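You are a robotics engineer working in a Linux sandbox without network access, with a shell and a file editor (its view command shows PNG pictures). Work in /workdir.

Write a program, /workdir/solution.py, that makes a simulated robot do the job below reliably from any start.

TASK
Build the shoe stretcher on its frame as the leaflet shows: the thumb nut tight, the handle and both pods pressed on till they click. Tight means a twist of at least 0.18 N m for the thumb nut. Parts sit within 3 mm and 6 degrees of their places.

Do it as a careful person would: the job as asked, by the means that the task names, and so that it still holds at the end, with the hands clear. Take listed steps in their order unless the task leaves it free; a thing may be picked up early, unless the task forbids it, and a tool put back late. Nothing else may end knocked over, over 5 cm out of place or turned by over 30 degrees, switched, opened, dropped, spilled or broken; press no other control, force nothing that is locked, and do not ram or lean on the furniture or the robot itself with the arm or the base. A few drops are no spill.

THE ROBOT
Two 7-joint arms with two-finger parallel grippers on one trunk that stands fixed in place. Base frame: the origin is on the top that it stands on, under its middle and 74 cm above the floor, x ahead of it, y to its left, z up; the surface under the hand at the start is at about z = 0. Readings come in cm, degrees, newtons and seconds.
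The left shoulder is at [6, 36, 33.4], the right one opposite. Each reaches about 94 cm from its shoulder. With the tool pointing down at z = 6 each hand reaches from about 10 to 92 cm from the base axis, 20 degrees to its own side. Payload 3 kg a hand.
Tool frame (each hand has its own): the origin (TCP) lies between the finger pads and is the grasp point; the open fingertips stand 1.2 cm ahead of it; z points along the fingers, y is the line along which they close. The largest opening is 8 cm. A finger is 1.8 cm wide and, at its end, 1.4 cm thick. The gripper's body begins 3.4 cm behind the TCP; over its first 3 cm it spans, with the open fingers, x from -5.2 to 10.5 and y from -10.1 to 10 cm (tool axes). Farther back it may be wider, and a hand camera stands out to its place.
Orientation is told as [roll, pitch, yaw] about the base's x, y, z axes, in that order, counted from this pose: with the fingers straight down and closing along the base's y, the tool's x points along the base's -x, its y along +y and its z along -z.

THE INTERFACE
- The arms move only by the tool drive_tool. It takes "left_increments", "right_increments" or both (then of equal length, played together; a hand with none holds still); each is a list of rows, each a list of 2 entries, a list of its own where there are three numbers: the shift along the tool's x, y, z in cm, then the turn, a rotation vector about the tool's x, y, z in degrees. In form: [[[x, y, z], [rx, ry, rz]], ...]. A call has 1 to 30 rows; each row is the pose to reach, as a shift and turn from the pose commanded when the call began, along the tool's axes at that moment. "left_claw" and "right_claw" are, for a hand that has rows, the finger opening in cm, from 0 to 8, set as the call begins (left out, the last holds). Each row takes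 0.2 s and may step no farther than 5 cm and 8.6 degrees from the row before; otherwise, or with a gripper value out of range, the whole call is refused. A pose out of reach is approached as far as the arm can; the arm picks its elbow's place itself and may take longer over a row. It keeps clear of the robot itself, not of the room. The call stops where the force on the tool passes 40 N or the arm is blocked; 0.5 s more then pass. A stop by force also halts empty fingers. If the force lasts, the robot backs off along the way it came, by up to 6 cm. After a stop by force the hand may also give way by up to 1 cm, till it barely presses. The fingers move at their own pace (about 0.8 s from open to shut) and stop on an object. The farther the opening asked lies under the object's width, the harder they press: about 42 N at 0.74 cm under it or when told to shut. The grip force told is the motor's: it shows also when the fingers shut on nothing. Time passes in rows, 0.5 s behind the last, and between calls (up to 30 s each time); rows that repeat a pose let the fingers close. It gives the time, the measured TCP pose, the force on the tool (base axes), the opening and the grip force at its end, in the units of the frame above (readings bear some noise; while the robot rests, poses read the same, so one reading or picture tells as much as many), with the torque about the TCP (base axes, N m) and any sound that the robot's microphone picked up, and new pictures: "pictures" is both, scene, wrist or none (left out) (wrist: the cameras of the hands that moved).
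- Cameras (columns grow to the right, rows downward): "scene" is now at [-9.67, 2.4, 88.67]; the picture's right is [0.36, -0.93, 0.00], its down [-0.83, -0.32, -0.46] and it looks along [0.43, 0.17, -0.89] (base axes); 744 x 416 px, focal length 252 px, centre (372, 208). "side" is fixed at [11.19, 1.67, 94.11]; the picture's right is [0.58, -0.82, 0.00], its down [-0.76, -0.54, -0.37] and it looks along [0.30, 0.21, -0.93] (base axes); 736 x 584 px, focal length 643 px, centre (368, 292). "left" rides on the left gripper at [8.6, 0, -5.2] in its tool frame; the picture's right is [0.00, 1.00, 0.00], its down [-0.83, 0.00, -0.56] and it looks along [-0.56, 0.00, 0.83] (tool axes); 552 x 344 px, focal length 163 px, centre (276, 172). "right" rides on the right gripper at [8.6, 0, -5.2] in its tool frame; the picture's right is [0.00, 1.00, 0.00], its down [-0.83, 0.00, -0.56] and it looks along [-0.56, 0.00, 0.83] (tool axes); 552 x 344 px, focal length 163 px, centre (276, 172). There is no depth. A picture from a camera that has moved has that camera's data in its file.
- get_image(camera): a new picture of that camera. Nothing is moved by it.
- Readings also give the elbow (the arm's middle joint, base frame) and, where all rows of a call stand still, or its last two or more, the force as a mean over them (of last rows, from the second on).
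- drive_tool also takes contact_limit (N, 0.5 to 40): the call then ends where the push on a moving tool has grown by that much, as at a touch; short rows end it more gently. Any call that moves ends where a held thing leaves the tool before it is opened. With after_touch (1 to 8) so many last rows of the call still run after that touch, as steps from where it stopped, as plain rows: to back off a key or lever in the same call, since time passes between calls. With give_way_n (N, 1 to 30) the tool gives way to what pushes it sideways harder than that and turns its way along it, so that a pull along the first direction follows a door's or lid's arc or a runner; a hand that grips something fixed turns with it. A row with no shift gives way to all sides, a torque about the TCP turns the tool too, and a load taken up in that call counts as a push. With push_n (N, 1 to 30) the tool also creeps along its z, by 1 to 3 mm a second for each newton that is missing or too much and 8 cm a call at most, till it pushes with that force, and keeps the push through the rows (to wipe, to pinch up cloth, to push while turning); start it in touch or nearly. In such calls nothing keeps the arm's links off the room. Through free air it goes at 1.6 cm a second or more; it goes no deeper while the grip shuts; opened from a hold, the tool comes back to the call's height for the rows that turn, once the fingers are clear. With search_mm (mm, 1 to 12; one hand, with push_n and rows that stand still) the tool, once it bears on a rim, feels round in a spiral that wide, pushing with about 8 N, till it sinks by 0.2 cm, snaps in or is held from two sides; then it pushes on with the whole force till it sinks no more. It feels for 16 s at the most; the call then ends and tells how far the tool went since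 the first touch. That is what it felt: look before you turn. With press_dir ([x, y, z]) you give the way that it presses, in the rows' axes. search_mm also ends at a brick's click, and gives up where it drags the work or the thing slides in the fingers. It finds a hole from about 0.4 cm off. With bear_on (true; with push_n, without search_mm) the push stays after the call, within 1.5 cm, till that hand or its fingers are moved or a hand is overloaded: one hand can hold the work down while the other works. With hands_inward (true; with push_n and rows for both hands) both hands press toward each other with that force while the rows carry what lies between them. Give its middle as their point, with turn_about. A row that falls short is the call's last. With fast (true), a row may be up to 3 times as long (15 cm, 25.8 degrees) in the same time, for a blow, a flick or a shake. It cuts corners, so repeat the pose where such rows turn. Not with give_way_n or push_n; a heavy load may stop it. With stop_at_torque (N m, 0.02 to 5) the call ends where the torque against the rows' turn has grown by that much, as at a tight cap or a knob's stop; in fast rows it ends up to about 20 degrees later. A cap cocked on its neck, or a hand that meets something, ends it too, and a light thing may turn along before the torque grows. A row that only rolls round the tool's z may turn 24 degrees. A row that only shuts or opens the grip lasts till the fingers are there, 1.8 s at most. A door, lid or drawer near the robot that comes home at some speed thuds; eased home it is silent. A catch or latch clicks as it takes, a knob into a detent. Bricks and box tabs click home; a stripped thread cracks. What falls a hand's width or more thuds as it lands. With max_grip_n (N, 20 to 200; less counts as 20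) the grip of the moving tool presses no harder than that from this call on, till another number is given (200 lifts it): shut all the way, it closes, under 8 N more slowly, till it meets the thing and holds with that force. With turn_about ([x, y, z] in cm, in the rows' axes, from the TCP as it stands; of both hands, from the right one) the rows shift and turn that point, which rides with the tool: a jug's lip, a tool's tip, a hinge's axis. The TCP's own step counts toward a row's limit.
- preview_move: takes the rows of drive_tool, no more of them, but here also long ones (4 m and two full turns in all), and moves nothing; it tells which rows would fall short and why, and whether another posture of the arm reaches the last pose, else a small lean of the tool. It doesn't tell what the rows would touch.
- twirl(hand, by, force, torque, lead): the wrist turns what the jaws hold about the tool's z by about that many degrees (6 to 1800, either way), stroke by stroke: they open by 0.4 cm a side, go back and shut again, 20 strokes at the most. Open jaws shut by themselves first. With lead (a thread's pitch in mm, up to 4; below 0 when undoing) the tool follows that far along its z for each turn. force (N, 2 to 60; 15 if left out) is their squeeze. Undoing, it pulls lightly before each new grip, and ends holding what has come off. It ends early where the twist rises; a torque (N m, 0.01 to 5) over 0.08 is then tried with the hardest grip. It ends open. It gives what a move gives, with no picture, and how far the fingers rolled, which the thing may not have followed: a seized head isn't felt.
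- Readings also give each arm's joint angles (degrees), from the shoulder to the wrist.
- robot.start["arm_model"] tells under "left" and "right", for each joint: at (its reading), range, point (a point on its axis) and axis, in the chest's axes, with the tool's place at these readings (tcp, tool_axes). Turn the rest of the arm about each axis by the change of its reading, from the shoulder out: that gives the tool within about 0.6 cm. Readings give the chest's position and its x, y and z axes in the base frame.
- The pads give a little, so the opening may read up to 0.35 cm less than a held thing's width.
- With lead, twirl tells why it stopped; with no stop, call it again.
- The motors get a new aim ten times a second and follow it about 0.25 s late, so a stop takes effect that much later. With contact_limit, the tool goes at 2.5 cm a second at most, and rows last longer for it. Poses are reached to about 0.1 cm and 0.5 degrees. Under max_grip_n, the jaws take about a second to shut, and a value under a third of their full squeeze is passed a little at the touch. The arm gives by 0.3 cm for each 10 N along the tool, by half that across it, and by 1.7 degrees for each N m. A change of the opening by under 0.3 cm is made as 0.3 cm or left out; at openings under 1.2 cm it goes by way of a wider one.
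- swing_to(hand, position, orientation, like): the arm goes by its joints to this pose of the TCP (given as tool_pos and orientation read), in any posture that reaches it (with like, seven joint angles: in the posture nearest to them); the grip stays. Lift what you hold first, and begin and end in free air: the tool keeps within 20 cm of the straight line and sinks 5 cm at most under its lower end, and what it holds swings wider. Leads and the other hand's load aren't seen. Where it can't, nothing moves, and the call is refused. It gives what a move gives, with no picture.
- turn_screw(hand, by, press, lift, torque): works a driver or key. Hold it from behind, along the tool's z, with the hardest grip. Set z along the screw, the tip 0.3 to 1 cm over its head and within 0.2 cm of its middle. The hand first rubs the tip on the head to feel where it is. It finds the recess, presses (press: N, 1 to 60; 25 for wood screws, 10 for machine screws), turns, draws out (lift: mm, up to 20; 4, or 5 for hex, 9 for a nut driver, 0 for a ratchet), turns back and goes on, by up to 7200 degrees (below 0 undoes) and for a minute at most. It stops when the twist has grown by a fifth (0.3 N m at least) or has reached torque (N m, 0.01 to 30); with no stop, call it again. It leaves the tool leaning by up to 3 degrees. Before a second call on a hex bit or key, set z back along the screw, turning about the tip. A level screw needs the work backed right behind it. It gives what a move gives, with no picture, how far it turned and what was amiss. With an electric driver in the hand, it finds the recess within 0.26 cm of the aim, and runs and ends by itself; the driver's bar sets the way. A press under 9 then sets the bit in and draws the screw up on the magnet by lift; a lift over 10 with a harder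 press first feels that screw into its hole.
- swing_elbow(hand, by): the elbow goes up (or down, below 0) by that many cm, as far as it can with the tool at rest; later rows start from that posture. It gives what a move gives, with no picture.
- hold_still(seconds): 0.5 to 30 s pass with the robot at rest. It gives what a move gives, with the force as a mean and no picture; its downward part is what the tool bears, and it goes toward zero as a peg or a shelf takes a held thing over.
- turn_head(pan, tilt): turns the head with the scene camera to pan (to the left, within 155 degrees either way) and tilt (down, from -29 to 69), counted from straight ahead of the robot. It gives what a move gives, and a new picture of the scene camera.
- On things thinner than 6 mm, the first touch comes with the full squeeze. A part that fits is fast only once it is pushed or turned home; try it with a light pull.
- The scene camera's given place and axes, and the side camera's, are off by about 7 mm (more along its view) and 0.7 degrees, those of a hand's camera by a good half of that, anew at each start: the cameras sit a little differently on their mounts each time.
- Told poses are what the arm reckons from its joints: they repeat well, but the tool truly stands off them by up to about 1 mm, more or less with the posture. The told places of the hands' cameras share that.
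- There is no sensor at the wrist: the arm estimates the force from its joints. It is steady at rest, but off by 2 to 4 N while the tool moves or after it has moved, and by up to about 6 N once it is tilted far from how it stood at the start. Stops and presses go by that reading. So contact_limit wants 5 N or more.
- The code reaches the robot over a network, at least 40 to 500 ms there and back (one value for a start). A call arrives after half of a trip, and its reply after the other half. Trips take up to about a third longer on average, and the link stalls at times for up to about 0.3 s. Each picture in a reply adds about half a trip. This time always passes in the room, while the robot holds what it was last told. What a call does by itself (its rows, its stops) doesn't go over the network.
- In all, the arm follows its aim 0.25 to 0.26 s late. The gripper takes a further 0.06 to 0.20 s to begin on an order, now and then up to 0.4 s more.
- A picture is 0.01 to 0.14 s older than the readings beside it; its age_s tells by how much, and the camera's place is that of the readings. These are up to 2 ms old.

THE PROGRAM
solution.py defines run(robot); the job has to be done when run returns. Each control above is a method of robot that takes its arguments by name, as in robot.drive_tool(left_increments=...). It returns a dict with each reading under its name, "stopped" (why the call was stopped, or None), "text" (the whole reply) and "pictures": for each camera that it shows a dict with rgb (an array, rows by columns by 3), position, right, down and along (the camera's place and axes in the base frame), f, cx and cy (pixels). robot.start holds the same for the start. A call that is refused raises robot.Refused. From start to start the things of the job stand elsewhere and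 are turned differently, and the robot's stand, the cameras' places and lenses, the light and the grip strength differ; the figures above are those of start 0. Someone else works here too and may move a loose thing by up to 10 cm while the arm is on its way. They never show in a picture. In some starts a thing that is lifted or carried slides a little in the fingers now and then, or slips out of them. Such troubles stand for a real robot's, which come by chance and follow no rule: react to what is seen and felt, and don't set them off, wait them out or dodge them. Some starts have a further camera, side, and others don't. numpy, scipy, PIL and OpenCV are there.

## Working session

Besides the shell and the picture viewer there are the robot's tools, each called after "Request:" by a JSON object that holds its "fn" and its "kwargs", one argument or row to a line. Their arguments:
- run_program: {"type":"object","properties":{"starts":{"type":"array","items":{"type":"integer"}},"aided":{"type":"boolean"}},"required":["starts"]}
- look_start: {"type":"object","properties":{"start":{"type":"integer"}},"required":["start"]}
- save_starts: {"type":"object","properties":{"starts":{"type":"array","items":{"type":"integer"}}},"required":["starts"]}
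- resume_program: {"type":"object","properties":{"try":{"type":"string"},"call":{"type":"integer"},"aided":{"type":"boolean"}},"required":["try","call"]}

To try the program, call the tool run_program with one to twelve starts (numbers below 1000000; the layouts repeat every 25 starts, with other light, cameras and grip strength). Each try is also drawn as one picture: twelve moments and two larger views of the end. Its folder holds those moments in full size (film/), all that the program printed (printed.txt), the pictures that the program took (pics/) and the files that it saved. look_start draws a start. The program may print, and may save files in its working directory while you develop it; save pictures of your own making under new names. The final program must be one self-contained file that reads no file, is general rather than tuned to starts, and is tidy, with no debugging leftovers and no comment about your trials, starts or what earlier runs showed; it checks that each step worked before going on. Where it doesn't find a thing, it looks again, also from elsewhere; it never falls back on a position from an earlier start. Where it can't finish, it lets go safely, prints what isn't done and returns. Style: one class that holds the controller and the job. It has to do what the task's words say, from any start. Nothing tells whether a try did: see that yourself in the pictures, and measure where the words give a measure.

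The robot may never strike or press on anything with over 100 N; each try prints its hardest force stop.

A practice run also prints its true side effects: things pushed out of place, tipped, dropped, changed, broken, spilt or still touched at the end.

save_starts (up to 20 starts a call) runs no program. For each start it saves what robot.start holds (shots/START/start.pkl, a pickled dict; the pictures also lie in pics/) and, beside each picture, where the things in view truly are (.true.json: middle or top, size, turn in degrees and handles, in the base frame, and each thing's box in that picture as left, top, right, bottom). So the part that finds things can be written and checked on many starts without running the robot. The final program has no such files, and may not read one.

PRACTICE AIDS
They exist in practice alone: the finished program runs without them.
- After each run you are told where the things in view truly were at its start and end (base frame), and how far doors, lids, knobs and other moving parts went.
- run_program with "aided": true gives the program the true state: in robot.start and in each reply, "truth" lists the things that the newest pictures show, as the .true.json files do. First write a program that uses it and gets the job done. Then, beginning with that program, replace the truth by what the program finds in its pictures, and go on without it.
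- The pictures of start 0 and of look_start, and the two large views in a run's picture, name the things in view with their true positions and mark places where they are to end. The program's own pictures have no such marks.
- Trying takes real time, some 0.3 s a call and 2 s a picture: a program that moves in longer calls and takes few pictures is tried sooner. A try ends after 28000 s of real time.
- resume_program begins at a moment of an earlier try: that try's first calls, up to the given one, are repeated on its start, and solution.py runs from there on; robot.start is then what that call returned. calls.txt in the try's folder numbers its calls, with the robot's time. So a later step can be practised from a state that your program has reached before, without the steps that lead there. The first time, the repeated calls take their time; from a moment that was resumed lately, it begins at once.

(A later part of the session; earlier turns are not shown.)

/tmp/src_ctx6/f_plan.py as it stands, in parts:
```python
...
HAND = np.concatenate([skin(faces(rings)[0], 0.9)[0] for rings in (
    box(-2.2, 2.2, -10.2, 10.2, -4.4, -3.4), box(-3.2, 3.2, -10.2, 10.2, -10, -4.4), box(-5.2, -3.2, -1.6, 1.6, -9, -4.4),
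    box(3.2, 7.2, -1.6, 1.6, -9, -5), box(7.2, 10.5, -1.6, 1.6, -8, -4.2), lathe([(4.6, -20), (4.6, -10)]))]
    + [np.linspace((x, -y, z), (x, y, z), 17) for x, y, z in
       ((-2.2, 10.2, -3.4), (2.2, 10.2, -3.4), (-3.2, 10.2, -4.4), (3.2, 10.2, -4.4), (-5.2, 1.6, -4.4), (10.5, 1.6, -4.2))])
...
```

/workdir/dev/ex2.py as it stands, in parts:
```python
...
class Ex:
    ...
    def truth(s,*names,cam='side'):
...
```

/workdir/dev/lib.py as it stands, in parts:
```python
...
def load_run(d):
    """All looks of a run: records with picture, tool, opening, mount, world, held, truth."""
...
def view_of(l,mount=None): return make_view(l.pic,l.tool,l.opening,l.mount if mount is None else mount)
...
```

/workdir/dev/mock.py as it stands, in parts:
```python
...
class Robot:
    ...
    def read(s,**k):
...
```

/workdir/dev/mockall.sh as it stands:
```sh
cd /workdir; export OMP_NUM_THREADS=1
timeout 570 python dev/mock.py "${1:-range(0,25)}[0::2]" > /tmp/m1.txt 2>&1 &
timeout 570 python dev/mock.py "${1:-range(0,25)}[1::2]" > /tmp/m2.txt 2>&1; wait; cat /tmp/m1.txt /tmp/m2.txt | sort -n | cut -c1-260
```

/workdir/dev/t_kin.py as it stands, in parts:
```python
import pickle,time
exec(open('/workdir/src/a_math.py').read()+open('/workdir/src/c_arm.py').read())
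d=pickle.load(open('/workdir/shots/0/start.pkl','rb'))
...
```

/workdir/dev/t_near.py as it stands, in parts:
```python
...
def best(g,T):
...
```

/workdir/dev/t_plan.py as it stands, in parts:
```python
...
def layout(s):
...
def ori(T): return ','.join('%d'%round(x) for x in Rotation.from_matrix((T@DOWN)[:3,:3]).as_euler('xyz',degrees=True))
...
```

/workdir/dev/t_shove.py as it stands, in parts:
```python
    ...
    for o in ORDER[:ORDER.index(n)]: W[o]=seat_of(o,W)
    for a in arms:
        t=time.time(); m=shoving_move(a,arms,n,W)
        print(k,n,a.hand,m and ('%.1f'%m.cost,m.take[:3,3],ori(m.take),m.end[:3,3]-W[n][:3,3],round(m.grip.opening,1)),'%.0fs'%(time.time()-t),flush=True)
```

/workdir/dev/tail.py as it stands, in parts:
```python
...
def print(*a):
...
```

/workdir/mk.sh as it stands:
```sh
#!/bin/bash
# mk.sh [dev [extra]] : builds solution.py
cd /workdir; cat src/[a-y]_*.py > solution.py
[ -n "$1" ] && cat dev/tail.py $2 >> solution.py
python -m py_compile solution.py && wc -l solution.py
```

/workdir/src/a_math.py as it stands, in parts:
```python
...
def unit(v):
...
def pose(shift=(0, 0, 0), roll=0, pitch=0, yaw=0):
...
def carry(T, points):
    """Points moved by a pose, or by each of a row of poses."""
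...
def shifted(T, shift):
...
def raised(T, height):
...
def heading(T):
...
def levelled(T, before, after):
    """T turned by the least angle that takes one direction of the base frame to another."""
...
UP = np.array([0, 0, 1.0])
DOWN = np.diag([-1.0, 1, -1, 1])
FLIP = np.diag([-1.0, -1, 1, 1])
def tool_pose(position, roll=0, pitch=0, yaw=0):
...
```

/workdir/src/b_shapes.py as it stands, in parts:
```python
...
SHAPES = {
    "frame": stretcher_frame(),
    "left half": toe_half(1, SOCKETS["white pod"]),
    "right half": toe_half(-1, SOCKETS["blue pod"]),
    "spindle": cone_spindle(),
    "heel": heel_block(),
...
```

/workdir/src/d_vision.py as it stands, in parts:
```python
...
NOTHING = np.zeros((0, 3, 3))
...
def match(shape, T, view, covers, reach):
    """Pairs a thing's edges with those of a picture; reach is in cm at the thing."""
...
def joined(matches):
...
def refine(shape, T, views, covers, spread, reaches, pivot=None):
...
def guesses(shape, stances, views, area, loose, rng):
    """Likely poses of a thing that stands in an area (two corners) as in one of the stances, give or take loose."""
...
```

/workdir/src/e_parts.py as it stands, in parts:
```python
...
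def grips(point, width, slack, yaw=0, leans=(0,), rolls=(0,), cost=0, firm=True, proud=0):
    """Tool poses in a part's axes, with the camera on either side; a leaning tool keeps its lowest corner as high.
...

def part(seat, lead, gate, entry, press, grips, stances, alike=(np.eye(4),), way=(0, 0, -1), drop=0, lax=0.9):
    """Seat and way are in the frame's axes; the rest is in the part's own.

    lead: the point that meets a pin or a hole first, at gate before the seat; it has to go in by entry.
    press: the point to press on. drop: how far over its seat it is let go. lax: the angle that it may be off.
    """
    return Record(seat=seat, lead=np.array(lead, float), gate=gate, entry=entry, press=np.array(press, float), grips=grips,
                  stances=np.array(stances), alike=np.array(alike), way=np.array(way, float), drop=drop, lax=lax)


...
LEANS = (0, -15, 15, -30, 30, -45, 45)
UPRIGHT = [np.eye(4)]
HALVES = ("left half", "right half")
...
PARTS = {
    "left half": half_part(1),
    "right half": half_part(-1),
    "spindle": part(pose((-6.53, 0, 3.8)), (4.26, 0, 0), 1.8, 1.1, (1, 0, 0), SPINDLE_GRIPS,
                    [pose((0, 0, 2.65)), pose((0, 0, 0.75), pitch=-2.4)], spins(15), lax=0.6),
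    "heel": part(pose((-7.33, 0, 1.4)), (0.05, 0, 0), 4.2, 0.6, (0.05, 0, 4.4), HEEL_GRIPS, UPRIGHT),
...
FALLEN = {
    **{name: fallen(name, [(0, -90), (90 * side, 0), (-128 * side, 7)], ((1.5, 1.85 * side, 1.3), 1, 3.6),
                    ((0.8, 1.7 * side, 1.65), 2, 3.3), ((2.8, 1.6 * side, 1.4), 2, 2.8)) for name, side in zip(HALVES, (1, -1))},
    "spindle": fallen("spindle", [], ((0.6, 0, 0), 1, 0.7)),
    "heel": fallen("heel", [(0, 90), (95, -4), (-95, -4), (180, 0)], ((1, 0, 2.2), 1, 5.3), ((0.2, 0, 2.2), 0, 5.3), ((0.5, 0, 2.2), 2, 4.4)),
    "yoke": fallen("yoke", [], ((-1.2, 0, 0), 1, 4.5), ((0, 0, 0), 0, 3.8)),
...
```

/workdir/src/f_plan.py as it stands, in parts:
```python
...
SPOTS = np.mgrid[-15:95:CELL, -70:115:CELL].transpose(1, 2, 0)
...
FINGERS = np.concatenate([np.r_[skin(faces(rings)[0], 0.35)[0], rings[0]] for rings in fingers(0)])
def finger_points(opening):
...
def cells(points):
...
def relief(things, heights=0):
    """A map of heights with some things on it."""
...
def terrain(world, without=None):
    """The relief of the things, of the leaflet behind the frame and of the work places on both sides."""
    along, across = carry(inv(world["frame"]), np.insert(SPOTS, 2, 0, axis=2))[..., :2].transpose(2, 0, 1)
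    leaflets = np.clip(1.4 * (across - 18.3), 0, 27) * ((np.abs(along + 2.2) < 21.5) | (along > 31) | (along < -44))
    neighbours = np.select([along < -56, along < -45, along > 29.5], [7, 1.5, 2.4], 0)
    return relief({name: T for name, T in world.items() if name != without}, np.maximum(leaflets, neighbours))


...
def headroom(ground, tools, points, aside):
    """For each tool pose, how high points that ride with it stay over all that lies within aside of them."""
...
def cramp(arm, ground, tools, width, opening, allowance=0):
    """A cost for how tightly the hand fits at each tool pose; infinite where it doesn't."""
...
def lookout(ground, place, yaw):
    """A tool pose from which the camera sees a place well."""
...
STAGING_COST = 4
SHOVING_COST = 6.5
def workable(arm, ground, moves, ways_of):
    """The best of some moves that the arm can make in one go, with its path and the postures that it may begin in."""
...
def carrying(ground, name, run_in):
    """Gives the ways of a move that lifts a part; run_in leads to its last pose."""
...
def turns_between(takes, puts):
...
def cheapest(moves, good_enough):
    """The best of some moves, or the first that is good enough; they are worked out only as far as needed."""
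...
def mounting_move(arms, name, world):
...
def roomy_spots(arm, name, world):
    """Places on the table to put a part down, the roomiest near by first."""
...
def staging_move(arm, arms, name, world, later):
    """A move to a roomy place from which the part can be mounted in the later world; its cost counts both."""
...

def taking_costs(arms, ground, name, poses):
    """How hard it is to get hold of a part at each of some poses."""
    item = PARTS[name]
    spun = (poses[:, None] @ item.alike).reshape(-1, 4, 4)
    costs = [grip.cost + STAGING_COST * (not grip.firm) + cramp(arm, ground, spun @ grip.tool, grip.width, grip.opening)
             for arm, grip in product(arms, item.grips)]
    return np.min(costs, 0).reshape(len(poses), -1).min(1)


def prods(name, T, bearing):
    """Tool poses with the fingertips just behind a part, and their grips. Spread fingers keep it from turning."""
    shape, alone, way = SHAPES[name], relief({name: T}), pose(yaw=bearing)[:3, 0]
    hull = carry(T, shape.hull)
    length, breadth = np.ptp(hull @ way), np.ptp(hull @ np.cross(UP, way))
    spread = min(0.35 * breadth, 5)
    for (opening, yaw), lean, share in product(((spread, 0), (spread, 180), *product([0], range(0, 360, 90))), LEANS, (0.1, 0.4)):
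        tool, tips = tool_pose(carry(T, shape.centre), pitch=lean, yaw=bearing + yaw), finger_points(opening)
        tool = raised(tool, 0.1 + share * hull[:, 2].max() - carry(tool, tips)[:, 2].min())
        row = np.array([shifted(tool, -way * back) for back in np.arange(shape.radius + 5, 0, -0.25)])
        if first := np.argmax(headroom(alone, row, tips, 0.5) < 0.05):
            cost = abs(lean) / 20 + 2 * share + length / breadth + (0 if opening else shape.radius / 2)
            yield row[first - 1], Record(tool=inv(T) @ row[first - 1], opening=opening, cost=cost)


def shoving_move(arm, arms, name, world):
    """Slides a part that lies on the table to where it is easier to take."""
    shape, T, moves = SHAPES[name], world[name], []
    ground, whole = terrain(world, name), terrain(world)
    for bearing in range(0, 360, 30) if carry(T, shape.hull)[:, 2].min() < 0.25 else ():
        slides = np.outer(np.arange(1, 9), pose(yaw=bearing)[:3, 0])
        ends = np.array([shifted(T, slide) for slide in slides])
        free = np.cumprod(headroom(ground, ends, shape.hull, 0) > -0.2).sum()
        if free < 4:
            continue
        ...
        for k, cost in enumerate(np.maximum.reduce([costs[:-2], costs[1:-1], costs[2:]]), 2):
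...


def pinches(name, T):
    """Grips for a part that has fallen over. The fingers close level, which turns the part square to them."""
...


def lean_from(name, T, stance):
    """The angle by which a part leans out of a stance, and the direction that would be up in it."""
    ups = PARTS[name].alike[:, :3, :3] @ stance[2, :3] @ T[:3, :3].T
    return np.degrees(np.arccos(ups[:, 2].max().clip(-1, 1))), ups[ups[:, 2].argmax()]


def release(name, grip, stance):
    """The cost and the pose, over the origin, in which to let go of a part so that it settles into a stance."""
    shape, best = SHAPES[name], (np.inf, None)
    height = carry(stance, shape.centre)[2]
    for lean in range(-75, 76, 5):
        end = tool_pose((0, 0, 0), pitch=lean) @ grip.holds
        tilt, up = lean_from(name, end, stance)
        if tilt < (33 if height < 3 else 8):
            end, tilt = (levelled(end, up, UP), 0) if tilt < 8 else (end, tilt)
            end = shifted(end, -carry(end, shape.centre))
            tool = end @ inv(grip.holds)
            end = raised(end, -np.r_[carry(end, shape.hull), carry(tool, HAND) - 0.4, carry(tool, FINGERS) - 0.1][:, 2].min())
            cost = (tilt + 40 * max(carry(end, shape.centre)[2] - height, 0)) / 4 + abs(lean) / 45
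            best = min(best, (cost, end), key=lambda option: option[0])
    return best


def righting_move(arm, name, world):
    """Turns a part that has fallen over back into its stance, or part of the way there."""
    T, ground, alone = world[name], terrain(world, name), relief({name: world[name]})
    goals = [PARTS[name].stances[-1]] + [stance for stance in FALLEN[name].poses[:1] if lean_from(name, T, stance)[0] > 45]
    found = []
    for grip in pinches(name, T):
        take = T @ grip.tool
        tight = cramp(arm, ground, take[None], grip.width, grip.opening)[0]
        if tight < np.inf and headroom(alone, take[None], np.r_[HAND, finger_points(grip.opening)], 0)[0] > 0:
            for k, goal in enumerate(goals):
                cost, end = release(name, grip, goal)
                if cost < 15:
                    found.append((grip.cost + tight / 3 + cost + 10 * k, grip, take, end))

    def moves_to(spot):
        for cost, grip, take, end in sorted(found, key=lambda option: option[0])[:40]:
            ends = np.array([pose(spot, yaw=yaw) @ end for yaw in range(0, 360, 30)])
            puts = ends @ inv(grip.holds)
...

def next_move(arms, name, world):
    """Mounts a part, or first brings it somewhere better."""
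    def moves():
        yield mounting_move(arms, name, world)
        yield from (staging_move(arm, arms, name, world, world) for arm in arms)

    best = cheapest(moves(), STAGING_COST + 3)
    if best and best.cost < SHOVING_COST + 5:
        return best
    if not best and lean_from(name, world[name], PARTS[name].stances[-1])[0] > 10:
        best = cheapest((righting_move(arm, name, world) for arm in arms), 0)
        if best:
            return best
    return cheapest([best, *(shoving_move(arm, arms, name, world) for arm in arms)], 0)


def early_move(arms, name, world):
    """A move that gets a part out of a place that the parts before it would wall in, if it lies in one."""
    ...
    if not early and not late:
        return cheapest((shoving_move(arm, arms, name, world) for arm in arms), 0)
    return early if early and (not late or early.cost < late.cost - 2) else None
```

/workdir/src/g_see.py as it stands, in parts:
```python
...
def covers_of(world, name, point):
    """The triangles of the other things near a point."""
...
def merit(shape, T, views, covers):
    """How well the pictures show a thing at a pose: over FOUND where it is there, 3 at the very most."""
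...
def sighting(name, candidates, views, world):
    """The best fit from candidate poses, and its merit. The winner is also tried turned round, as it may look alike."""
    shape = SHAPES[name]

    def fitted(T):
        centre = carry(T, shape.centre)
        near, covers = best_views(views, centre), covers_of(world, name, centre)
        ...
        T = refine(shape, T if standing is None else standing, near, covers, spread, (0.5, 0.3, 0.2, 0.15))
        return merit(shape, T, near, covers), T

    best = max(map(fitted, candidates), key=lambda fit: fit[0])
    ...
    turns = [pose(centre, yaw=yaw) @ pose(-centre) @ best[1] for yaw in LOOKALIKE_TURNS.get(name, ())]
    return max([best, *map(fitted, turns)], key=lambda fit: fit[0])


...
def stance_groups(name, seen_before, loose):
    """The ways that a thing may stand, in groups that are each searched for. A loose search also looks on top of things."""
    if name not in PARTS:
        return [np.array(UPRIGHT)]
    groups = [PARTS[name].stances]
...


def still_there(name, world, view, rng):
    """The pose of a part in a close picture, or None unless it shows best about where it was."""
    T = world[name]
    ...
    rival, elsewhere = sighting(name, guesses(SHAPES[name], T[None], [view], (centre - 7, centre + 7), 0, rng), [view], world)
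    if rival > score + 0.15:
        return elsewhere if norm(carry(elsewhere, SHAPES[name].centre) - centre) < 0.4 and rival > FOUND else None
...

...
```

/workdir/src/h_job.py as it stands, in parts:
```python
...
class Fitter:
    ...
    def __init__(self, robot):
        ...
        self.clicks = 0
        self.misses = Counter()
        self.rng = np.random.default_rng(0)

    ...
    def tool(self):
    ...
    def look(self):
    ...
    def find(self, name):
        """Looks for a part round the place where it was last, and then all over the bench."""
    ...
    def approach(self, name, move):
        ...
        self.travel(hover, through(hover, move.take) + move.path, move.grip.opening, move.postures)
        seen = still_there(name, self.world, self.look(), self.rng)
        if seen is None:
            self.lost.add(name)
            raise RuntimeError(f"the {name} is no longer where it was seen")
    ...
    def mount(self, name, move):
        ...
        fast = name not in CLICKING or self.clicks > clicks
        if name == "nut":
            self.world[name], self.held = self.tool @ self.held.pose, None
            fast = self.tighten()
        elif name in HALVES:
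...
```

```bash
cd /workdir && export OMP_NUM_THREADS=1; python - <<'E'
g=open('src/g_see.py').read()
g=g.replace("def still_there(name, world, view, rng):","def still_there(name, world, view, margin, rng):")
g=g.replace('''"""The pose of a part in a close picture, or None unless it shows best about where it was."""''','''"""The pose of a part in a close picture; None if it doesn't show where it was, or shows better by a margin elsewhere."""''')
g=g.replace("if rival > score + 0.15:","if rival > score + margin:")
open('src/g_see.py','w').write(g)
s=open('src/h_job.py').read()
s=s.replace('''self.look(), self.rng)
        if seen is None:
''','''self.look(), 0.15 + 0.08 * self.doubts[name], self.rng)
        if seen is None:
            self.doubts[name] += 1
''').replace("        self.misses = Counter()\n","        self.misses, self.doubts = Counter(), Counter()\n")
open('src/h_job.py','w').write(s)
E
cat > dev/t_fall.py <<'E'
"""t_fall.py run name n1,n2,.. : the search of find() on those looks."""
exec(open('/workdir/dev/lib.py').read())
L=load_run('/workdir/runs/'+sys.argv[1]); name=sys.argv[2]; a,b=eval(sys.argv[3]); L=[l for l in L if a<=l.n<=b][:4]; V=[view_of(l) for l in L]
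W=dict(L[0].world); c=carry(W.pop(name),SHAPES[name].centre); tr=[l.truth[name] for l in L if name in l.truth][0]; print(tr['centre'],tr.get('tilt'),[l.n for l in L])
for seed in range(3):
  rng=np.random.default_rng(seed); o=''
  for k in range(2,len(V)+1):
    t=time.time(); loose=int(k>2)
    C=[T for g in stance_groups(name,True,loose) for T in guesses(SHAPES[name],g,V[:k],(c-13,c+13),loose,rng)]
    s,T=sighting(name,C,V[:k],W); o+='| %.2f %s up %s %.0fs '%(s,carry(T,SHAPES[name].centre).round(1),T[2,:3].round(1),time.time()-t)
  print(o)
E
(python dev/t_fall.py 028_start1 nut 225,240; python dev/t_fall.py 028_start1 nut 179,183 ) > /tmp/a.txt 2>&1 & python dev/t_fall.py 027_start8 "right half" 112,135 > /tmp/b.txt 2>&1; wait; cat /tmp/a.txt /tmp/b.txt
```

```text
[36.6, 5.8, 5.1] 165 [225, 228, 232, 235]
| 1.52 [33.5  4.8  1.3] up [0. 0. 1.] 1s | 2.30 [36.6  6.   4.7] up [-1.   0.2  0. ] 2s | 2.29 [36.6  6.   4.7] up [-1.   0.1  0.2] 3s 
| 1.58 [33.5  4.9  1.3] up [0. 0. 1.] 1s | 2.28 [36.6  6.   4.7] up [-1.  -0.   0.2] 2s | 2.29 [36.7  5.8  5.1] up [ 1.  -0.  -0.2] 3s 
| 1.59 [33.5  4.9  1.3] up [0. 0. 1.] 1s | 2.27 [36.6  5.9  5.1] up [ 1.  -0.1 -0.2] 2s | 2.29 [36.7  6.   4.7] up [-1.  -0.2  0.1] 3s 
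[44.6, -6.1, 1.0] 42 [181, 183]
| 2.23 [44.7 -6.   1.1] up [-0.7 -0.2  0.6] 1s 
| 2.22 [44.7 -6.   1.1] up [-0.7 -0.2  0.6] 1s 
| 2.22 [44.7 -6.   1.1] up [-0.7 -0.2  0.6] 1s 
[30.7, -9.8, 1.9] 90 [114, 116, 119, 122]
| 2.43 [30.7 -9.8  1.9] up [-0. -1.  0.] 1s | 2.40 [30.7 -9.8  1.9] up [-0. -1.  0.] 4s | 2.40 [30.7 -9.8  1.9] up [-0. -1. -0.] 3s 
| 2.43 [30.7 -9.8  1.9] up [-0. -1.  0.] 1s | 2.40 [30.7 -9.8  1.9] up [-0. -1.  0.] 3s | 2.40 [30.7 -9.8  1.9] up [-0. -1. -0.] 3s 
| 2.43 [30.7 -9.8  1.9] up [-0. -1.  0.] 1s | 2.40 [30.7 -9.8  1.9] up [-0. -1.  0.] 3s | 2.40 [30.7 -9.8  1.9] up [-0. -1. -0.] 3s 
```

```bash
cd /workdir && export OMP_NUM_THREADS=1; cat > dev/t_flip.py <<'E'
exec(open('/workdir/dev/lib.py').read())
sh=SHAPES['nut']; OVER=pose((-0.44,0,0),yaw=180)
def ev(T,V,cov):
    T=refine(sh,T,V,cov,(1,1,.5,15,15,20),(0.3,0.2,0.15))
    f=joined([match(sh,T,v,cov,.3) for v in V]); g=(f.length*f.sure*np.exp(-f.offset**2/2)).sum()
    return np.array([g,f.length.sum(),g/(f.length.sum()+1),g-.35*f.length.sum(),merit(sh,T,V,cov)])
L=load_run('/workdir/runs/028_start1')
for ns in ((225,),(228,),(232,),(235,),(225,228,232),(219,)):
    l=[x for x in L if x.n in ns]; V=[view_of(x) for x in l]; W=dict(l[0].world); W.pop('nut')
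    T=levelled(pose((36.6,5.85,5.1)),np.array([1.,0,0]),unit(np.array([0,-.2,1.]))); cov=covers_of(W,'nut',T[:3,3])
    print('down',ns,ev(T,V,cov),ev(T@OVER,V,cov))
for r in ('028_start0','028_start2','028_start12','028_start19'):
    L=[x for x in load_run('/workdir/runs/'+r) if 'nut' in x.truth and x.truth['nut']['centre'][2]<.8 and norm(x.tool[:3,3]-x.truth['nut']['centre'])<16 and not x.held]
    for x in (L[0],L[-2]):
        T=pose(x.truth['nut']['centre'],pitch=90); V=[view_of(x)]; print('up',r,x.n,ev(T,V,NOTHING),ev(T@OVER,V,NOTHING))
E
python dev/t_flip.py
```

```text
down (225,) [39.17 45.23  0.85 23.34  2.18] [27.22 30.36  0.87 16.6   2.2 ]
down (228,) [40.16 44.06  0.89 24.74  2.2 ] [27.18 29.63  0.89 16.81  2.2 ]
down (232,) [35.31 38.    0.91 22.01  2.37] [25.26 27.01  0.9  15.81  2.39]
down (235,) [36.1  38.6   0.91 22.6   2.3 ] [22.87 25.26  0.87 14.03  2.24]
down (225, 228, 232) [111.74 125.64   0.88  67.77   2.25] [77.24 87.02  0.88 46.78  2.25]
down (219,) [31.98 38.86  0.8  18.38  1.94] [25.03 30.23  0.8  14.45  2.01]
up 028_start0 7 [11.23 22.42  0.48  3.38  1.23] [19.17 33.17  0.56  7.56  1.21]
up 028_start0 219 [40.42 41.76  0.95 25.81  2.46] [39.86 60.21  0.65 18.79  2.06]
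up 028_start2 71 [40.37 43.13  0.91 25.27  2.45] [41.09 61.42  0.66 19.6   2.08]
up 028_start2 191 [38.37 41.12  0.91 23.98  2.48] [38.73 61.94  0.62 17.05  1.98]
up 028_start12 130 [0. 0. 0. 0. 0.] [0. 0. 0. 0. 0.]
up 028_start12 209 [38.06 40.29  0.92 23.96  2.47] [38.55 60.09  0.63 17.52  2.04]
up 028_start19 118 [41.14 50.76  0.79 23.37  2.26] [33.37 60.03  0.55 12.36  1.89]
up 028_start19 166 [33.79 38.57  0.85 20.29  2.27] [32.4  55.42  0.57 13.01  1.94]
```

```bash
cd /workdir && export OMP_NUM_THREADS=1; python - <<'E'
g=open('src/g_see.py').read()
g=g.replace('''    """The best fit from candidate poses, and its merit. The winner is also tried turned round, as it may look alike."""
''','''    """The best fit from candidate poses, and its merit. The winner is also tried turned round, as it may look alike.

    A nut with its hub up fits as well as one with its hub hidden, but not the other way round, so that fit gets a bonus.
    """
''')
g=g.replace("return merit(shape, T, near, covers), T\n","return merit(shape, T, near, covers) + 0.15 * (name == \"nut\" and T[2, 0] > 0.5), T\n")
g=g.replace('''    return max([best, *map(fitted, turns)]''','''    if name == "nut":
        turns.append(best[1] @ pose((-0.44, 0, 0), yaw=180))
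    return max([best, *map(fitted, turns)]''')
open('src/g_see.py','w').write(g)
E
python dev/t_fall.py 028_start1 nut 225,240; bash dev/mockall.sh
```

```text
[36.6, 5.8, 5.1] 165 [225, 228, 232, 235]
| 1.52 [33.5  4.8  1.3] up [0. 0. 1.] 1s | 2.43 [36.6  5.9  5.1] up [ 1.   0.  -0.2] 2s | 2.43 [36.7  5.8  5.1] up [ 1.  -0.1 -0.2] 3s 
| 1.58 [33.5  4.9  1.3] up [0. 0. 1.] 1s | 2.41 [36.6  5.9  5.1] up [ 1.  -0.2 -0.1] 2s | 2.44 [36.7  5.8  5.1] up [ 1.  -0.  -0.2] 3s 
| 1.59 [33.5  4.9  1.3] up [0. 0. 1.] 1s | 2.42 [36.6  5.9  5.1] up [ 1.  -0.1 -0.2] 2s | 2.43 [36.7  5.8  5.1] up [ 1.  -0.2  0.1] 2s 
Still running in the background as job /tmp/bash_jobs.1000/fd540b444a41 (pid 7417).
```

```bash
tail -n +5 /tmp/bash_jobs.1000/fd540b444a41/stdout; cat /tmp/bash_jobs.1000/fd540b444a41/stderr
```

```text
0 nu*10 BL*13 le5 ri0 SP1 he0 yo7 nu0 wh3 ha3 wh*11 wh3 BL6 | calls 151 swings 14 short 0 55s
1 le0 ri0 SP2 he1 yo2 nu1 wh3 ha4 wh*12 WH3 bl1 | calls 133 swings 14 short 0 70s
2 WH*13 le0 ri0 SP2 he1 yo0 nu3 wh0 ha*5 ha0 wh5 bl*8 BL3 | calls 149 swings 18 short 0 49s
3 le>19 le0 ri0 SP1 he1 yo2 nu*8 nu0 wh0 ha4 wh3 BL4 | calls 138 swings 10 short 0 46s
4 le1 ri0 SP3 he0 yo2 NU0 wh0 ha*6 ha0 wh4 BL*14 bl4 | calls 140 swings 24 short 0 90s
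5 wh*16 le>12 le1 ri*4 ri0 SP2 he1 yo1 nu1 wh0 HA3 wh*7 wh3 bl*9 bl1 | calls 164 swings 15 short 0 71s
6 le0 ri1 SP*12 SP2 he2 yo1 nu0 wh0 ha4 wh6 bl2 | calls 128 swings 10 short 0 15s
7 le1 ri0 SP*7 sp2 he3 yo2 nu0 wh1 ha*6 ha2 wh*11 wh4 BL*8 BL1 | calls 158 swings 16 short 0 39s
8 LE*13 le1 ri0 SP1 he2 yo2 nu1 wh3 HA*6 ha2 wh4 bl2 | calls 140 swings 16 short 0 31s
9 le0 ri0 SP2 HE*6 he1 yo2 nu0 wh0 ha4 WH*11 wh4 bl2 | calls 142 swings 14 short 0 19s
10 le8 ri0 SP5 he1 yo2 nu0 wh2 ha6 wh>13 wh>12 wh*10 wh2 bl*10 bl1 | calls 153 swings 18 short 1 112s
11 le2 ri0 SP2 he2 yo7 nu0 wh2 ha7 wh3 bl*13 BL4 | calls 129 swings 7 short 0 71s
12 le0 ri0 SP2 he2 yo2 NU0 wh0 ha*4 ha0 wh8 bl4 | calls 130 swings 24 short 0 20s
13 le0 ri0 SP3 HE*6 he1 yo0 nu0 wh0 HA*6 ha2 wh*11 wh3 bl*15 bl3 | calls 161 swings 27 short 0 87s
14 le*6 le0 ri0 SP2 he1 yo4 nu1 wh3 ha*5 ha1 !there is no way to take th! | calls 112 swings 4 short 0 41s
15 bl*14 le2 ri0 SP2 he2 yo2 nu*6 nu0 wh2 ha*6 ha0 wh*14 wh2 BL5 | calls 160 swings 16 short 1 46s
16 le0 ri0 SP7 he1 yo2 nu0 wh3 ha*7 ha2 wh*12 WH3 bl*10 bl3 | calls 149 swings 26 short 1 60s
17 BL*20 le>10 le0 ri1 SP2 he2 yo7 nu0 wh3 ha*5 ha0 wh*11 wh2 BL3 | calls 157 swings 21 short 0 70s
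18 le>14 le2 ri1 SP2 he1 yo2 nu0 wh2 HA6 wh3 bl6 | calls 125 swings 13 short 0 23s
19 le0 ri0 SP2 HE1 yo7 nu0 wh3 ha*6 ha0 wh*11 wh3 bl*8 bl1 | calls 149 swings 15 short 0 36s
20 le>10 le0 RI1 sp15 he2 yo2 nu0 wh4 ha3 wh5 bl*6 bl1 | calls 136 swings 13 short 0 36s
```

```bash
cd /workdir && export OMP_NUM_THREADS=1; (timeout 500 python dev/mock.py "[21,22,23,24]" > /tmp/a.txt 2>&1 &  python - <<'E'
exec(open('/workdir/dev/t_plan.py').read().split("if __name__")[0])
W=layout(14); n='white pod'; print(W[n][:3,3],heading(W[n]))
g=terrain(W,n); it=PARTS[n]; R=[]
for gr in it.grips:
    tk=W[n]@it.alike@gr.tool; tk=tk[(tk[:,2,2]<-.15)&(np.abs(tk[:,2,1])<.4)]
    h=headroom(g,tk,HAND,.25); f=headroom(g,tk,np.r_[finger_points(gr.width),finger_points(gr.opening)],0)
    i=np.argmax(np.minimum(h-.27,f-.04)); R.append((round(min(h[i]-.27,f[i]-.04),2),ori(tk[i]),h[i].round(2),f[i].round(2)))
print(sorted(R)[::-1][:6])
T=W[n]; whole=terrain(W)
for b in range(0,360,30):
    ends=np.array([shifted(T,s) for s in np.outer(np.arange(1,9),pose(yaw=b)[:3,0])]); free=np.cumprod(headroom(g,ends,SHAPES[n].hull,0)>-.2).sum()
    if free>=4:
        P=list(prods(n,T,b)); tk=np.array([p[0] for p in P]); h=headroom(whole,tk,HAND,.25); f=np.array([headroom(whole,p[0][None],finger_points(p[1].opening),0)[0] for p in P]); i=np.argmax(np.minimum(h-.27,f))
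        print(b,free,taking_costs(arms,g,n,ends[1:free]),ori(tk[i]),h[i],f[i])
E
wait); cat /tmp/a.txt
```

```text
[31.8 15.1  0.8] 46.0
[(np.float64(-0.39), '11,-27,-21', np.float64(0.02), np.float64(-0.35)), (np.float64(-0.48), '5,-21,-16', np.float64(0.94), np.float64(-0.44)), (np.float64(-0.48), '-5,21,164', np.float64(0.34), np.float64(-0.44)), (np.float64(-0.49), '10,16,-131', np.float64(-0.22), np.float64(-0.42)), (np.float64(-0.49), '-10,-16,49', np.float64(-0.22), np.float64(-0.43)), (np.float64(-0.61), '-15,18,158', np.float64(0.04), np.float64(-0.57))]
90 8 [inf inf inf inf inf inf inf] 0,15,180 1.6136734235432915 0.7367571166474631
120 6 [ 9.25  9.25  9.25 14.94   inf] 0,-15,30 -0.3659415246543247 -0.6432428785841655
150 4 [9.25  inf  inf] 0,-15,-30 -0.7047451323705527 -0.6432428785841653
210 4 [9.25  inf  inf] 0,45,-150 -0.3043662729808827 -0.6632428595106792
240 8 [9.25 9.25 9.25 8.   9.25 6.   1.  ] 0,-15,-30 -0.21304651904782368 -0.6432428785841653
270 8 [inf inf inf inf inf inf inf] 0,-15,0 2.46993127411673 0.7367571166474631
21 le5 ri0 SP2 HE3 yo0 nu0 wh0 HA1 wh*8 wh4 bl*9 bl1 | calls 141 swings 17 short 0 29s
22 BL*17 le0 ri0 SP2 he1 yo3 nu0 wh0 ha*4 ha0 wh8 BL3 | calls 138 swings 14 short 0 42s
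23 WH*8 le>10 le0 ri0 SP2 he3 yo0 nu1 wh0 ha*6 ha1 wh3 bl*9 bl4 | calls 161 swings 24 short 0 76s
24 wh*8 le>16 le0 ri4 sp8 he6 yo4 nu0 wh0 ha1 wh4 bl3 | calls 135 swings 12 short 0 27s
```

Request:
{"fn": "look_start", "kwargs": {
  "start": 14
}}

```text
clock: 0.0
left_tool_pos: [49.76, 45.1, 27.72]
left_orientation: [0.0, 0.0, 0.0]
left_ft_force: [0.0, 0.0, 0.0]
left_moment: [0.0, 0.0, 0.0]
left_opening: 8.01
left_grip_force: 0.0
left_joint angles: [-13.0, -13.2, 1.3, 142.0, 0.3, 51.2, -12.0]
left_elbow: [6.81, 35.98, 66.13]
right_tool_pos: [63.45, 1.55, 31.62]
right_orientation: [0.0, 0.0, 0.1]
right_ft_force: [0.0, 0.0, 0.0]
right_moment: [0.0, 0.0, 0.0]
right_opening: 8.01
right_grip_force: 0.2
right_joint angles: [28.9, 25.5, 5.3, 85.6, -2.4, 69.0, 34.5]
right_elbow: [23.98, -25.19, 58.41]
chest position: [0.01, -0.0, 33.4]
chest axes: [[1.0, 0.0004, 0.0], [-0.0004, 1.0, 0.0], [0.0, 0.0, 1.0]]
head pan, tilt: [15.3, 61.8]
pictures: runs/030_start14/pics/000_scene.png, runs/030_start14/pics/000_right.png, runs/030_start14/pics/000_left.png, runs/030_start14/pics/000_side.png
```

View /workdir/runs/030_start14/pics/000_side.png

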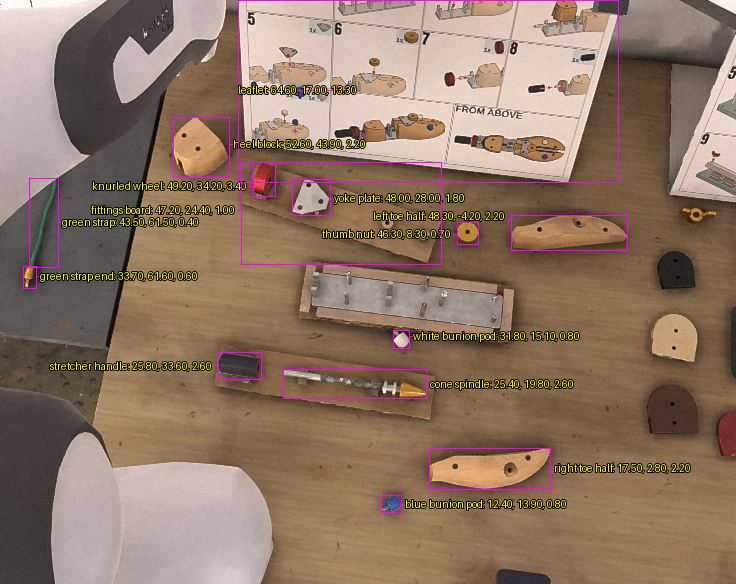

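```bash
cd /workdir && export OMP_NUM_THREADS=1; python - <<'E'
s=open('src/f_plan.py').read()
a=s.index('def shoving_move'); b=s.index('def pinches')
s=s[:a]+'''def shoving_move(arms, name, world):
    """Slides a part that lies on the table to where it is easier to take."""
    shape, T, moves = SHAPES[name], world[name], {arm.hand: [] for arm in arms}
    ground, whole = terrain(world, name), terrain(world)
    for bearing in range(0, 360, 30) if carry(T, shape.hull)[:, 2].min() < 0.25 else ():
        slides = np.outer(np.arange(1, 17), pose(yaw=bearing)[:3, 0])
        ends = np.array([shifted(T, slide) for slide in slides])
        ends = ends[:np.cumprod(headroom(ground, ends, shape.hull, 0) > -0.2).sum()]
        starts = [(cramp(arm, whole, take[None], grip.opening, grip.opening)[0], arm, take, grip)
                  for (take, grip), arm in product(prods(name, T, bearing) if len(ends) > 3 else (), arms)]
        starts = [start for start in starts if start[0] < np.inf]
        if not starts:
            continue
        costs = taking_costs(arms, ground, name, ends) + 3 * (headroom(ground, ends, shape.hull, 1.25) < -0.2)
        costs = np.maximum.reduce([costs[1:-2], costs[2:-1], costs[3:]]) + np.arange(2, len(ends) - 1) / 3
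        for k, (tight, arm, take, grip) in product(2 + np.argsort(costs)[:min(np.isfinite(costs).sum(), 3)], starts):
            path = np.array([shifted(take, slide) for slide in slides[:k + 2]])
            cost = costs[k - 2] + grip.cost + max(tight, *cramp(arm, ground, path, grip.opening, grip.opening))
            moves[arm.hand].append(Record(kind="shove", cost=SHOVING_COST + cost, grip=grip, take=take, put=path[-1], end=ends[k]))
    return cheapest((workable(arm, ground, moves[arm.hand], lambda move: [[]]) for arm in arms), 0)


'''+s[b:]
s=s.replace("return cheapest([best, *(shoving_move(arm, arms, name, world) for arm in arms)], 0)","return cheapest([best, shoving_move(arms, name, world)], 0)")
s=s.replace("return cheapest((shoving_move(arm, arms, name, world) for arm in arms), 0)","return shoving_move(arms, name, world)")
open('src/f_plan.py','w').write(s)
t=open('dev/t_shove.py').read().replace("for a in arms:","for a in arms[:1]:").replace("shoving_move(a,arms","shoving_move(arms")
open('dev/t_shove.py','w').write(t)
E
(python dev/mock.py "[14]" > /tmp/a.txt 2>&1 & python dev/t_shove.py "[(3,'left half'),(24,'left half'),(18,'left half')]"; python dev/t_right.py "['left half']"; wait); cat /tmp/a.txt
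```

```text
3 left half left ('19.0', array([55.11, -4.09,  3.2 ]), '0,-15,0', array([-6.,  0.,  0.]), np.float64(4.9)) 3s
24 left half left ('16.3', array([55.11, 25.91,  3.2 ]), '0,-15,0', array([-7.,  0.,  0.]), np.float64(4.9)) 2s
18 left half left ('11.7', array([53.71, -1.99,  3.2 ]), '0,-15,0', array([-4.,  0.,  0.]), np.float64(4.8)) 3s
left half 0 mount right 2.3 [ 41.08 -11.27   8.19] 0,75,110 > [38.87  2.24  6.49] 0,-15,90 up [0. 0. 1.] low 4.3 cz 6.5 1s
left half 1 None 4s
left half 2 right left 16.4 [ 40.46 -13.66   1.55] 0,-20,-165 > [ 44.3  -11.3    7.79] 0,79,-180 up [ 1. -0.  0.] low 0.0 cz 7.0 4s
14 wh>22 le*6 le0 ri0 SP2 he1 yo4 nu1 wh3 ha*5 ha1 WH3 BL2 | calls 147 swings 13 short 0 28s
```

```bash
cd /workdir && export OMP_NUM_THREADS=1; python - <<'E'
exec(open('/workdir/dev/t_plan.py').read().split("if __name__")[0])
n='left half'; W=layout(2); T=W[n]=pose((40,-14,0),yaw=-30)@FALLEN[n].poses[1]; g=terrain(W,n); al=relief({n:T}); C=Counter()
for gr in pinches(n,T):
    tk=(T@gr.tool)[None]
    C[(bool(headroom(g,tk,HAND,.25)[0]>.27),bool(np.isfinite(cramp(arms[0],g,tk,gr.width,gr.opening)[0])),bool(headroom(al,tk,np.r_[HAND,finger_points(gr.opening)],0)[0]>0),bool(release(n,gr,FALLEN[n].poses[0])[0]<15))]+=1
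print(C); print({k:carry(v,SHAPES[k].centre) for k,v in W.items() if norm(v[:2,3]-T[:2,3])<16})
E
```

```text
Counter({(True, False, True, False): 60, (True, False, True, True): 32, (False, False, True, True): 25, (False, False, False, False): 21, (False, False, False, True): 19, (True, False, False, False): 15, (False, False, True, False): 4})
{'left half': array([ 38.89, -15.9 ,   1.9 ]), 'blue pod': array([31.3 , -8.01,  0.8 ])}
```

```bash
cd /workdir && export OMP_NUM_THREADS=1; python - <<'E'
s=open('src/f_plan.py').read()
s=s.replace('''    return relief({name: T for name, T in world.items() if name != without}''','''    for name in PARTS.keys() & world.keys():
        centre = carry(world[name], SHAPES[name].centre)
        if neighbours[cells(centre + np.outer((-1, 1), (0, SHAPES[name].radius, 0)))].any():
            neighbours[norm(SPOTS - centre[:2], axis=2) < SHAPES[name].radius + 2] = 0
    return relief({name: T for name, T in world.items() if name != without}''')
s=s.replace('''"""The relief of the things, of the leaflet behind the frame and of the work places on both sides."""''',
'''"""The relief of the things, of the leaflet behind the frame and of the work places on both sides, but for where a part lies."""''')
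a=s.index('def taking_costs'); b=s.index('def prods')
s=s[:a]+s[b:]
a=s.index('def pinches'); b=s.index('def next_move'); c=s.index('def prods')
right='''def lean_from(name, T, stance):
    """The angle by which a part leans out of a stance, and the direction that would be up in it."""
    ups = PARTS[name].alike[:, :3, :3] @ stance[2, :3] @ T[:3, :3].T
    return np.degrees(np.arccos(ups[:, 2].max().clip(-1, 1))), ups[ups[:, 2].argmax()]


def toppled(name, T):
    return lean_from(name, T, PARTS[name].stances[-1])[0] > 20


def release(name, holds, stance):
    """The cost and the pose, over the origin, in which to let go of a held part so that it settles into a stance."""
    shape, best = SHAPES[name], (np.inf, None)
    height = carry(stance, shape.centre)[2]
    for lean in range(-75, 76, 5):
        end = tool_pose((0, 0, 0), pitch=lean) @ holds
        tilt, up = lean_from(name, end, stance)
        if tilt < (33 if height < 3 else 8):
            end, tilt = (levelled(end, up, UP), 0) if tilt < 8 else (end, tilt)
            end = shifted(end, -carry(end, shape.centre))
            tool = end @ inv(holds)
            end = raised(end, -np.r_[carry(end, shape.hull), carry(tool, HAND) - 0.4, carry(tool, FINGERS) - 0.1][:, 2].min())
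            cost = (tilt + 40 * max(carry(end, shape.centre)[2] - height, 0)) / 4 + abs(lean) / 45
            best = min(best, (cost, end), key=lambda option: option[0])
    return best


def pinches(name, T):
    """Grips that serve to set a fallen part right. The fingers close level, which turns the part square to them."""
    spun, alone = T @ PARTS[name].alike, relief({name: T})
    goals = [PARTS[name].stances[-1]] + [stance for stance in FALLEN[name].poses[:1] if lean_from(name, T, stance)[0] > 45]
    for point, axis, width in FALLEN[name].pinches:
        slopes = np.abs(spun[:, 2, axis])
        for lying in spun[slopes < min(slopes.min() + 0.1, 0.75)][:12]:
            across, centre = lying[:3, axis], carry(lying, point)
            squared = levelled(lying @ pose(point), across, unit(across * (1, 1, 0))) @ pose(np.negative(point))
            opening = min(width + 1.4 + 4 * abs(across[2]), 8)
            for lean, yaw, lift in product(range(-50, 51, 10), (-90, 90), (0, 0.35, 0.7, 1)):
                tool = tool_pose(centre + lift * UP, pitch=lean, yaw=np.degrees(np.arctan2(across[1], across[0])) + yaw)
                if headroom(alone, tool[None], np.r_[HAND, finger_points(opening)], 0)[0] > 0:
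                    for detour, goal in enumerate(goals):
                        cost, end = release(name, inv(tool) @ squared, goal)
                        if cost < 15:
                            yield Record(tool=inv(T) @ tool, holds=inv(tool) @ squared, width=width, opening=opening, end=end,
                                         cost=cost + 10 * detour + 2 * lift + 6 * abs(across[2]))


def righting_move(arm, name, world, grips):
    """Turns a part that has fallen over back into its stance, or part of the way there."""
    T, ground = world[name], terrain(world, name)
    costs = np.array([grip.cost + cramp(arm, ground, (T @ grip.tool)[None], grip.width, grip.opening)[0] / 3 for grip in grips])

    def moves_to(spot):
        for i in np.argsort(costs)[:40]:
            take, ends = T @ grips[i].tool, np.array([pose(spot, yaw=yaw) @ grips[i].end for yaw in range(0, 360, 30)])
            puts = ends @ inv(grips[i].holds)
            totals = costs[i] + cramp(arm, ground, puts, grips[i].width, grips[i].width + 1.2) / 3 + turns_between(take[None], puts)[0] / 90
            yield from (Record(kind="right", cost=cost, grip=grips[i], take=take, put=put, end=end) for cost, put, end in zip(totals, puts, ends))

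    return cheapest((workable(arm, ground, moves_to(spot), carrying(ground, name, -2 * UP)) for spot in roomy_spots(arm, name, world)), np.inf)


'''
mid=s[c:a]
mid=mid.replace('def shoving_move(arms, name, world):\n    """Slides a part that lies on the table to where it is easier to take."""',
'''def taking_costs(arms, ground, poses, grips, alike):
    """How hard it is to get hold of a part at each of some poses."""
    spun = (poses[:, None] @ alike).reshape(-1, 4, 4)
    costs = [grip.cost + cramp(arm, ground, spun @ grip.tool, grip.width, grip.opening) for arm, grip in product(arms, grips)]
    return np.min(costs, 0).reshape(len(poses), -1).min(1)


def shoving_move(arms, name, world, grips, alike):
    """Slides a part that lies on the table to where one of some grips can take it."""''')
mid=mid.replace("taking_costs(arms, ground, name, ends)","taking_costs(arms, ground, ends, grips, alike)")
s=s[:c]+right+mid+'''def next_move(arms, name, world):
    """Mounts a part, or first brings it somewhere better."""
    def moves():
        yield mounting_move(arms, name, world)
        yield from (staging_move(arm, arms, name, world, world) for arm in arms)

    best = cheapest(moves(), STAGING_COST + 3)
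    if best and best.cost < SHOVING_COST + 6:
        return best
    if not toppled(name, world[name]):
        return cheapest([best, shoving_move(arms, name, world, PARTS[name].grips, PARTS[name].alike)], 0)
    if not best and (grips := list(pinches(name, world[name]))):
        return cheapest((righting_move(arm, name, world, grips) for arm in arms), 0) or shoving_move(arms, name, world, grips[::3], UPRIGHT)
    return best


'''+s[s.index('def early_move'):]
s=s.replace("        return shoving_move(arms, name, world)\n","        return shoving_move(arms, name, world, PARTS[name].grips, PARTS[name].alike)\n")
open('src/f_plan.py','w').write(s)
s=open('src/e_parts.py').read()
s=s.replace("UPRIGHT = [np.eye(4)]","UPRIGHT = np.eye(4)[None]").replace("alike=(np.eye(4),)","alike=UPRIGHT")
open('src/e_parts.py','w').write(s)
s=open('src/g_see.py').read().replace("return [np.array(UPRIGHT)]","return [UPRIGHT]")
open('src/g_see.py','w').write(s)
E
(python dev/t_right.py "['left half','heel','wheel']" > /tmp/a.txt 2>&1 & python dev/t_right.py "['nut','white pod']" > /tmp/b.txt 2>&1; wait); cut -c1-120 /tmp/a.txt /tmp/b.txt
```

```text
Traceback (most recent call last):
  File "/workdir/dev/t_right.py", line 1, in <module>
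    exec(open('/workdir/dev/t_plan.py').read().split("if __name__")[0])
    ~~~~^^^^^^^^^^^^^^^^^^^^^^^^^^^^^^^^^^^^^^^^^^^^^^^^^^^^^^^^^^^^^^^
  File "<string>", line 1, in <module>
  File "<string>", line 5, in <module>
  File "/workdir/src/e_parts.py", line 22, in <module>
    def part(seat, lead, gate, entry, press, grips, stances, alike=UPRIGHT, way=(0, 0, -1), drop=0, lax=0.9):
                                                                   ^^^^^^^
NameError: name 'UPRIGHT' is not defined
Traceback (most recent call last):
  File "/workdir/dev/t_right.py", line 1, in <module>
    exec(open('/workdir/dev/t_plan.py').read().split("if __name__")[0])
    ~~~~^^^^^^^^^^^^^^^^^^^^^^^^^^^^^^^^^^^^^^^^^^^^^^^^^^^^^^^^^^^^^^^
  File "<string>", line 1, in <module>
  File "<string>", line 5, in <module>
  File "/workdir/src/e_parts.py", line 22, in <module>
    def part(seat, lead, gate, entry, press, grips, stances, alike=UPRIGHT, way=(0, 0, -1), drop=0, lax=0.9):
                                                                   ^^^^^^^
NameError: name 'UPRIGHT' is not defined
```

```bash
cd /workdir && export OMP_NUM_THREADS=1; python - <<'E'
s=open('src/e_parts.py').read()
s=s.replace("UPRIGHT = np.eye(4)[None]\n","")
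open('src/e_parts.py','w').write(s)
s=open('src/a_math.py').read()
s=s.replace("DOWN = np.diag","UPRIGHT = np.eye(4)[None]\nDOWN = np.diag")
open('src/a_math.py','w').write(s)
E
(python dev/t_right.py "['left half','heel','wheel']" > /tmp/a.txt 2>&1 & python dev/t_right.py "['nut','white pod']" > /tmp/b.txt 2>&1; wait); cut -c1-140 /tmp/a.txt /tmp/b.txt; ./mk.sh dev
```

```text
left half 0 mount right 2.3 [ 41.08 -11.27   8.19] 0,75,110 > [38.87  2.24  6.49] 0,-15,90 up [0. 0. 1.] low 4.3 cz 6.5 1s
left half 1 right left 12.6 [ 41.72 -16.61   1.6 ] 0,20,-30 > [ 40.55 -14.55   9.79] 0,-70,-90 up [1. 0. 0.] low 0.0 cz 7.0 3s
left half 2 right left 16.4 [ 40.46 -13.66   1.55] 0,-20,-165 > [ 40.55 -13.05   7.79] 0,79,-180 up [ 1. -0.  0.] low 0.0 cz 7.0 3s
heel 0 right left 14.1 [ 40.75 -16.07   2.85] 0,-20,110 > [21.29 -9.93  2.7 ] 0,60,60 up [-0.17 -0.    0.98] low 0.0 cz 2.7 3s
heel 1 right right 17.1 [ 39.09 -16.     2.56] 0,-20,60 > [ 40.38 -11.75   2.86] 0,60,-90 up [0.   0.26 0.97] low 0.0 cz 2.9 3s
heel 2 right left 16.3 [ 39.83 -11.8    3.56] 0,50,100 > [44.89 -9.83  2.98] 0,-35,-120 up [ 0.   -0.17  0.98] low 0.2 cz 2.9 3s
heel 3 right left 24.7 [ 40.64 -13.23   3.2 ] 0,40,-130 > [44.5  -9.5   2.83] 0,-30,-90 up [-0.94  0.   -0.34] low 0.0 cz 3.4 2s
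wheel 0 right right 8.9 [ 40.  -14.    1.7] 0,50,125 > [ 41.48 -11.75   2.16] 0,-30,180 up [ 0.17  0.   -0.98] low 0.0 cz 2.0 4s
nut 0 right left 12.4 [ 39.93 -13.81   2.26] 0,40,110 > [ 40.82 -12.75   1.52] 0,-25,180 up [-0.91 -0.   -0.42] low 0.0 cz 0.9 2s
nut 1 stage left 7.3 [ 39.46 -13.69   1.7 ] 0,29,150 > [ 40.   -12.75   1.59] 0,-15,160 up [-1.  0.  0.] low -0.0 cz 0.7 2s
nut 2 right left 20.6 [ 40.  -14.    1.5] 0,50,130 > [ 40.77 -12.75   1.6 ] 0,-25,180 up [ 0.26 -0.   -0.97] low 0.0 cz 1.4 3s
white pod 0 stage left 17.2 [ 39.71 -13.21   1.33] 0,-3,-70 > [ 39.95 -13.31   1.66] 0,45,80 up [0. 0. 1.] low 0.0 cz 0.8 3s
white pod 1 right left 11.4 [ 39.95 -13.97   1.72] 0,50,130 > [ 40.63 -13.     1.49] 0,-20,180 up [ 0.18  0.   -0.98] low 0.4 cz 1.2 4s
1872 solution.py
```

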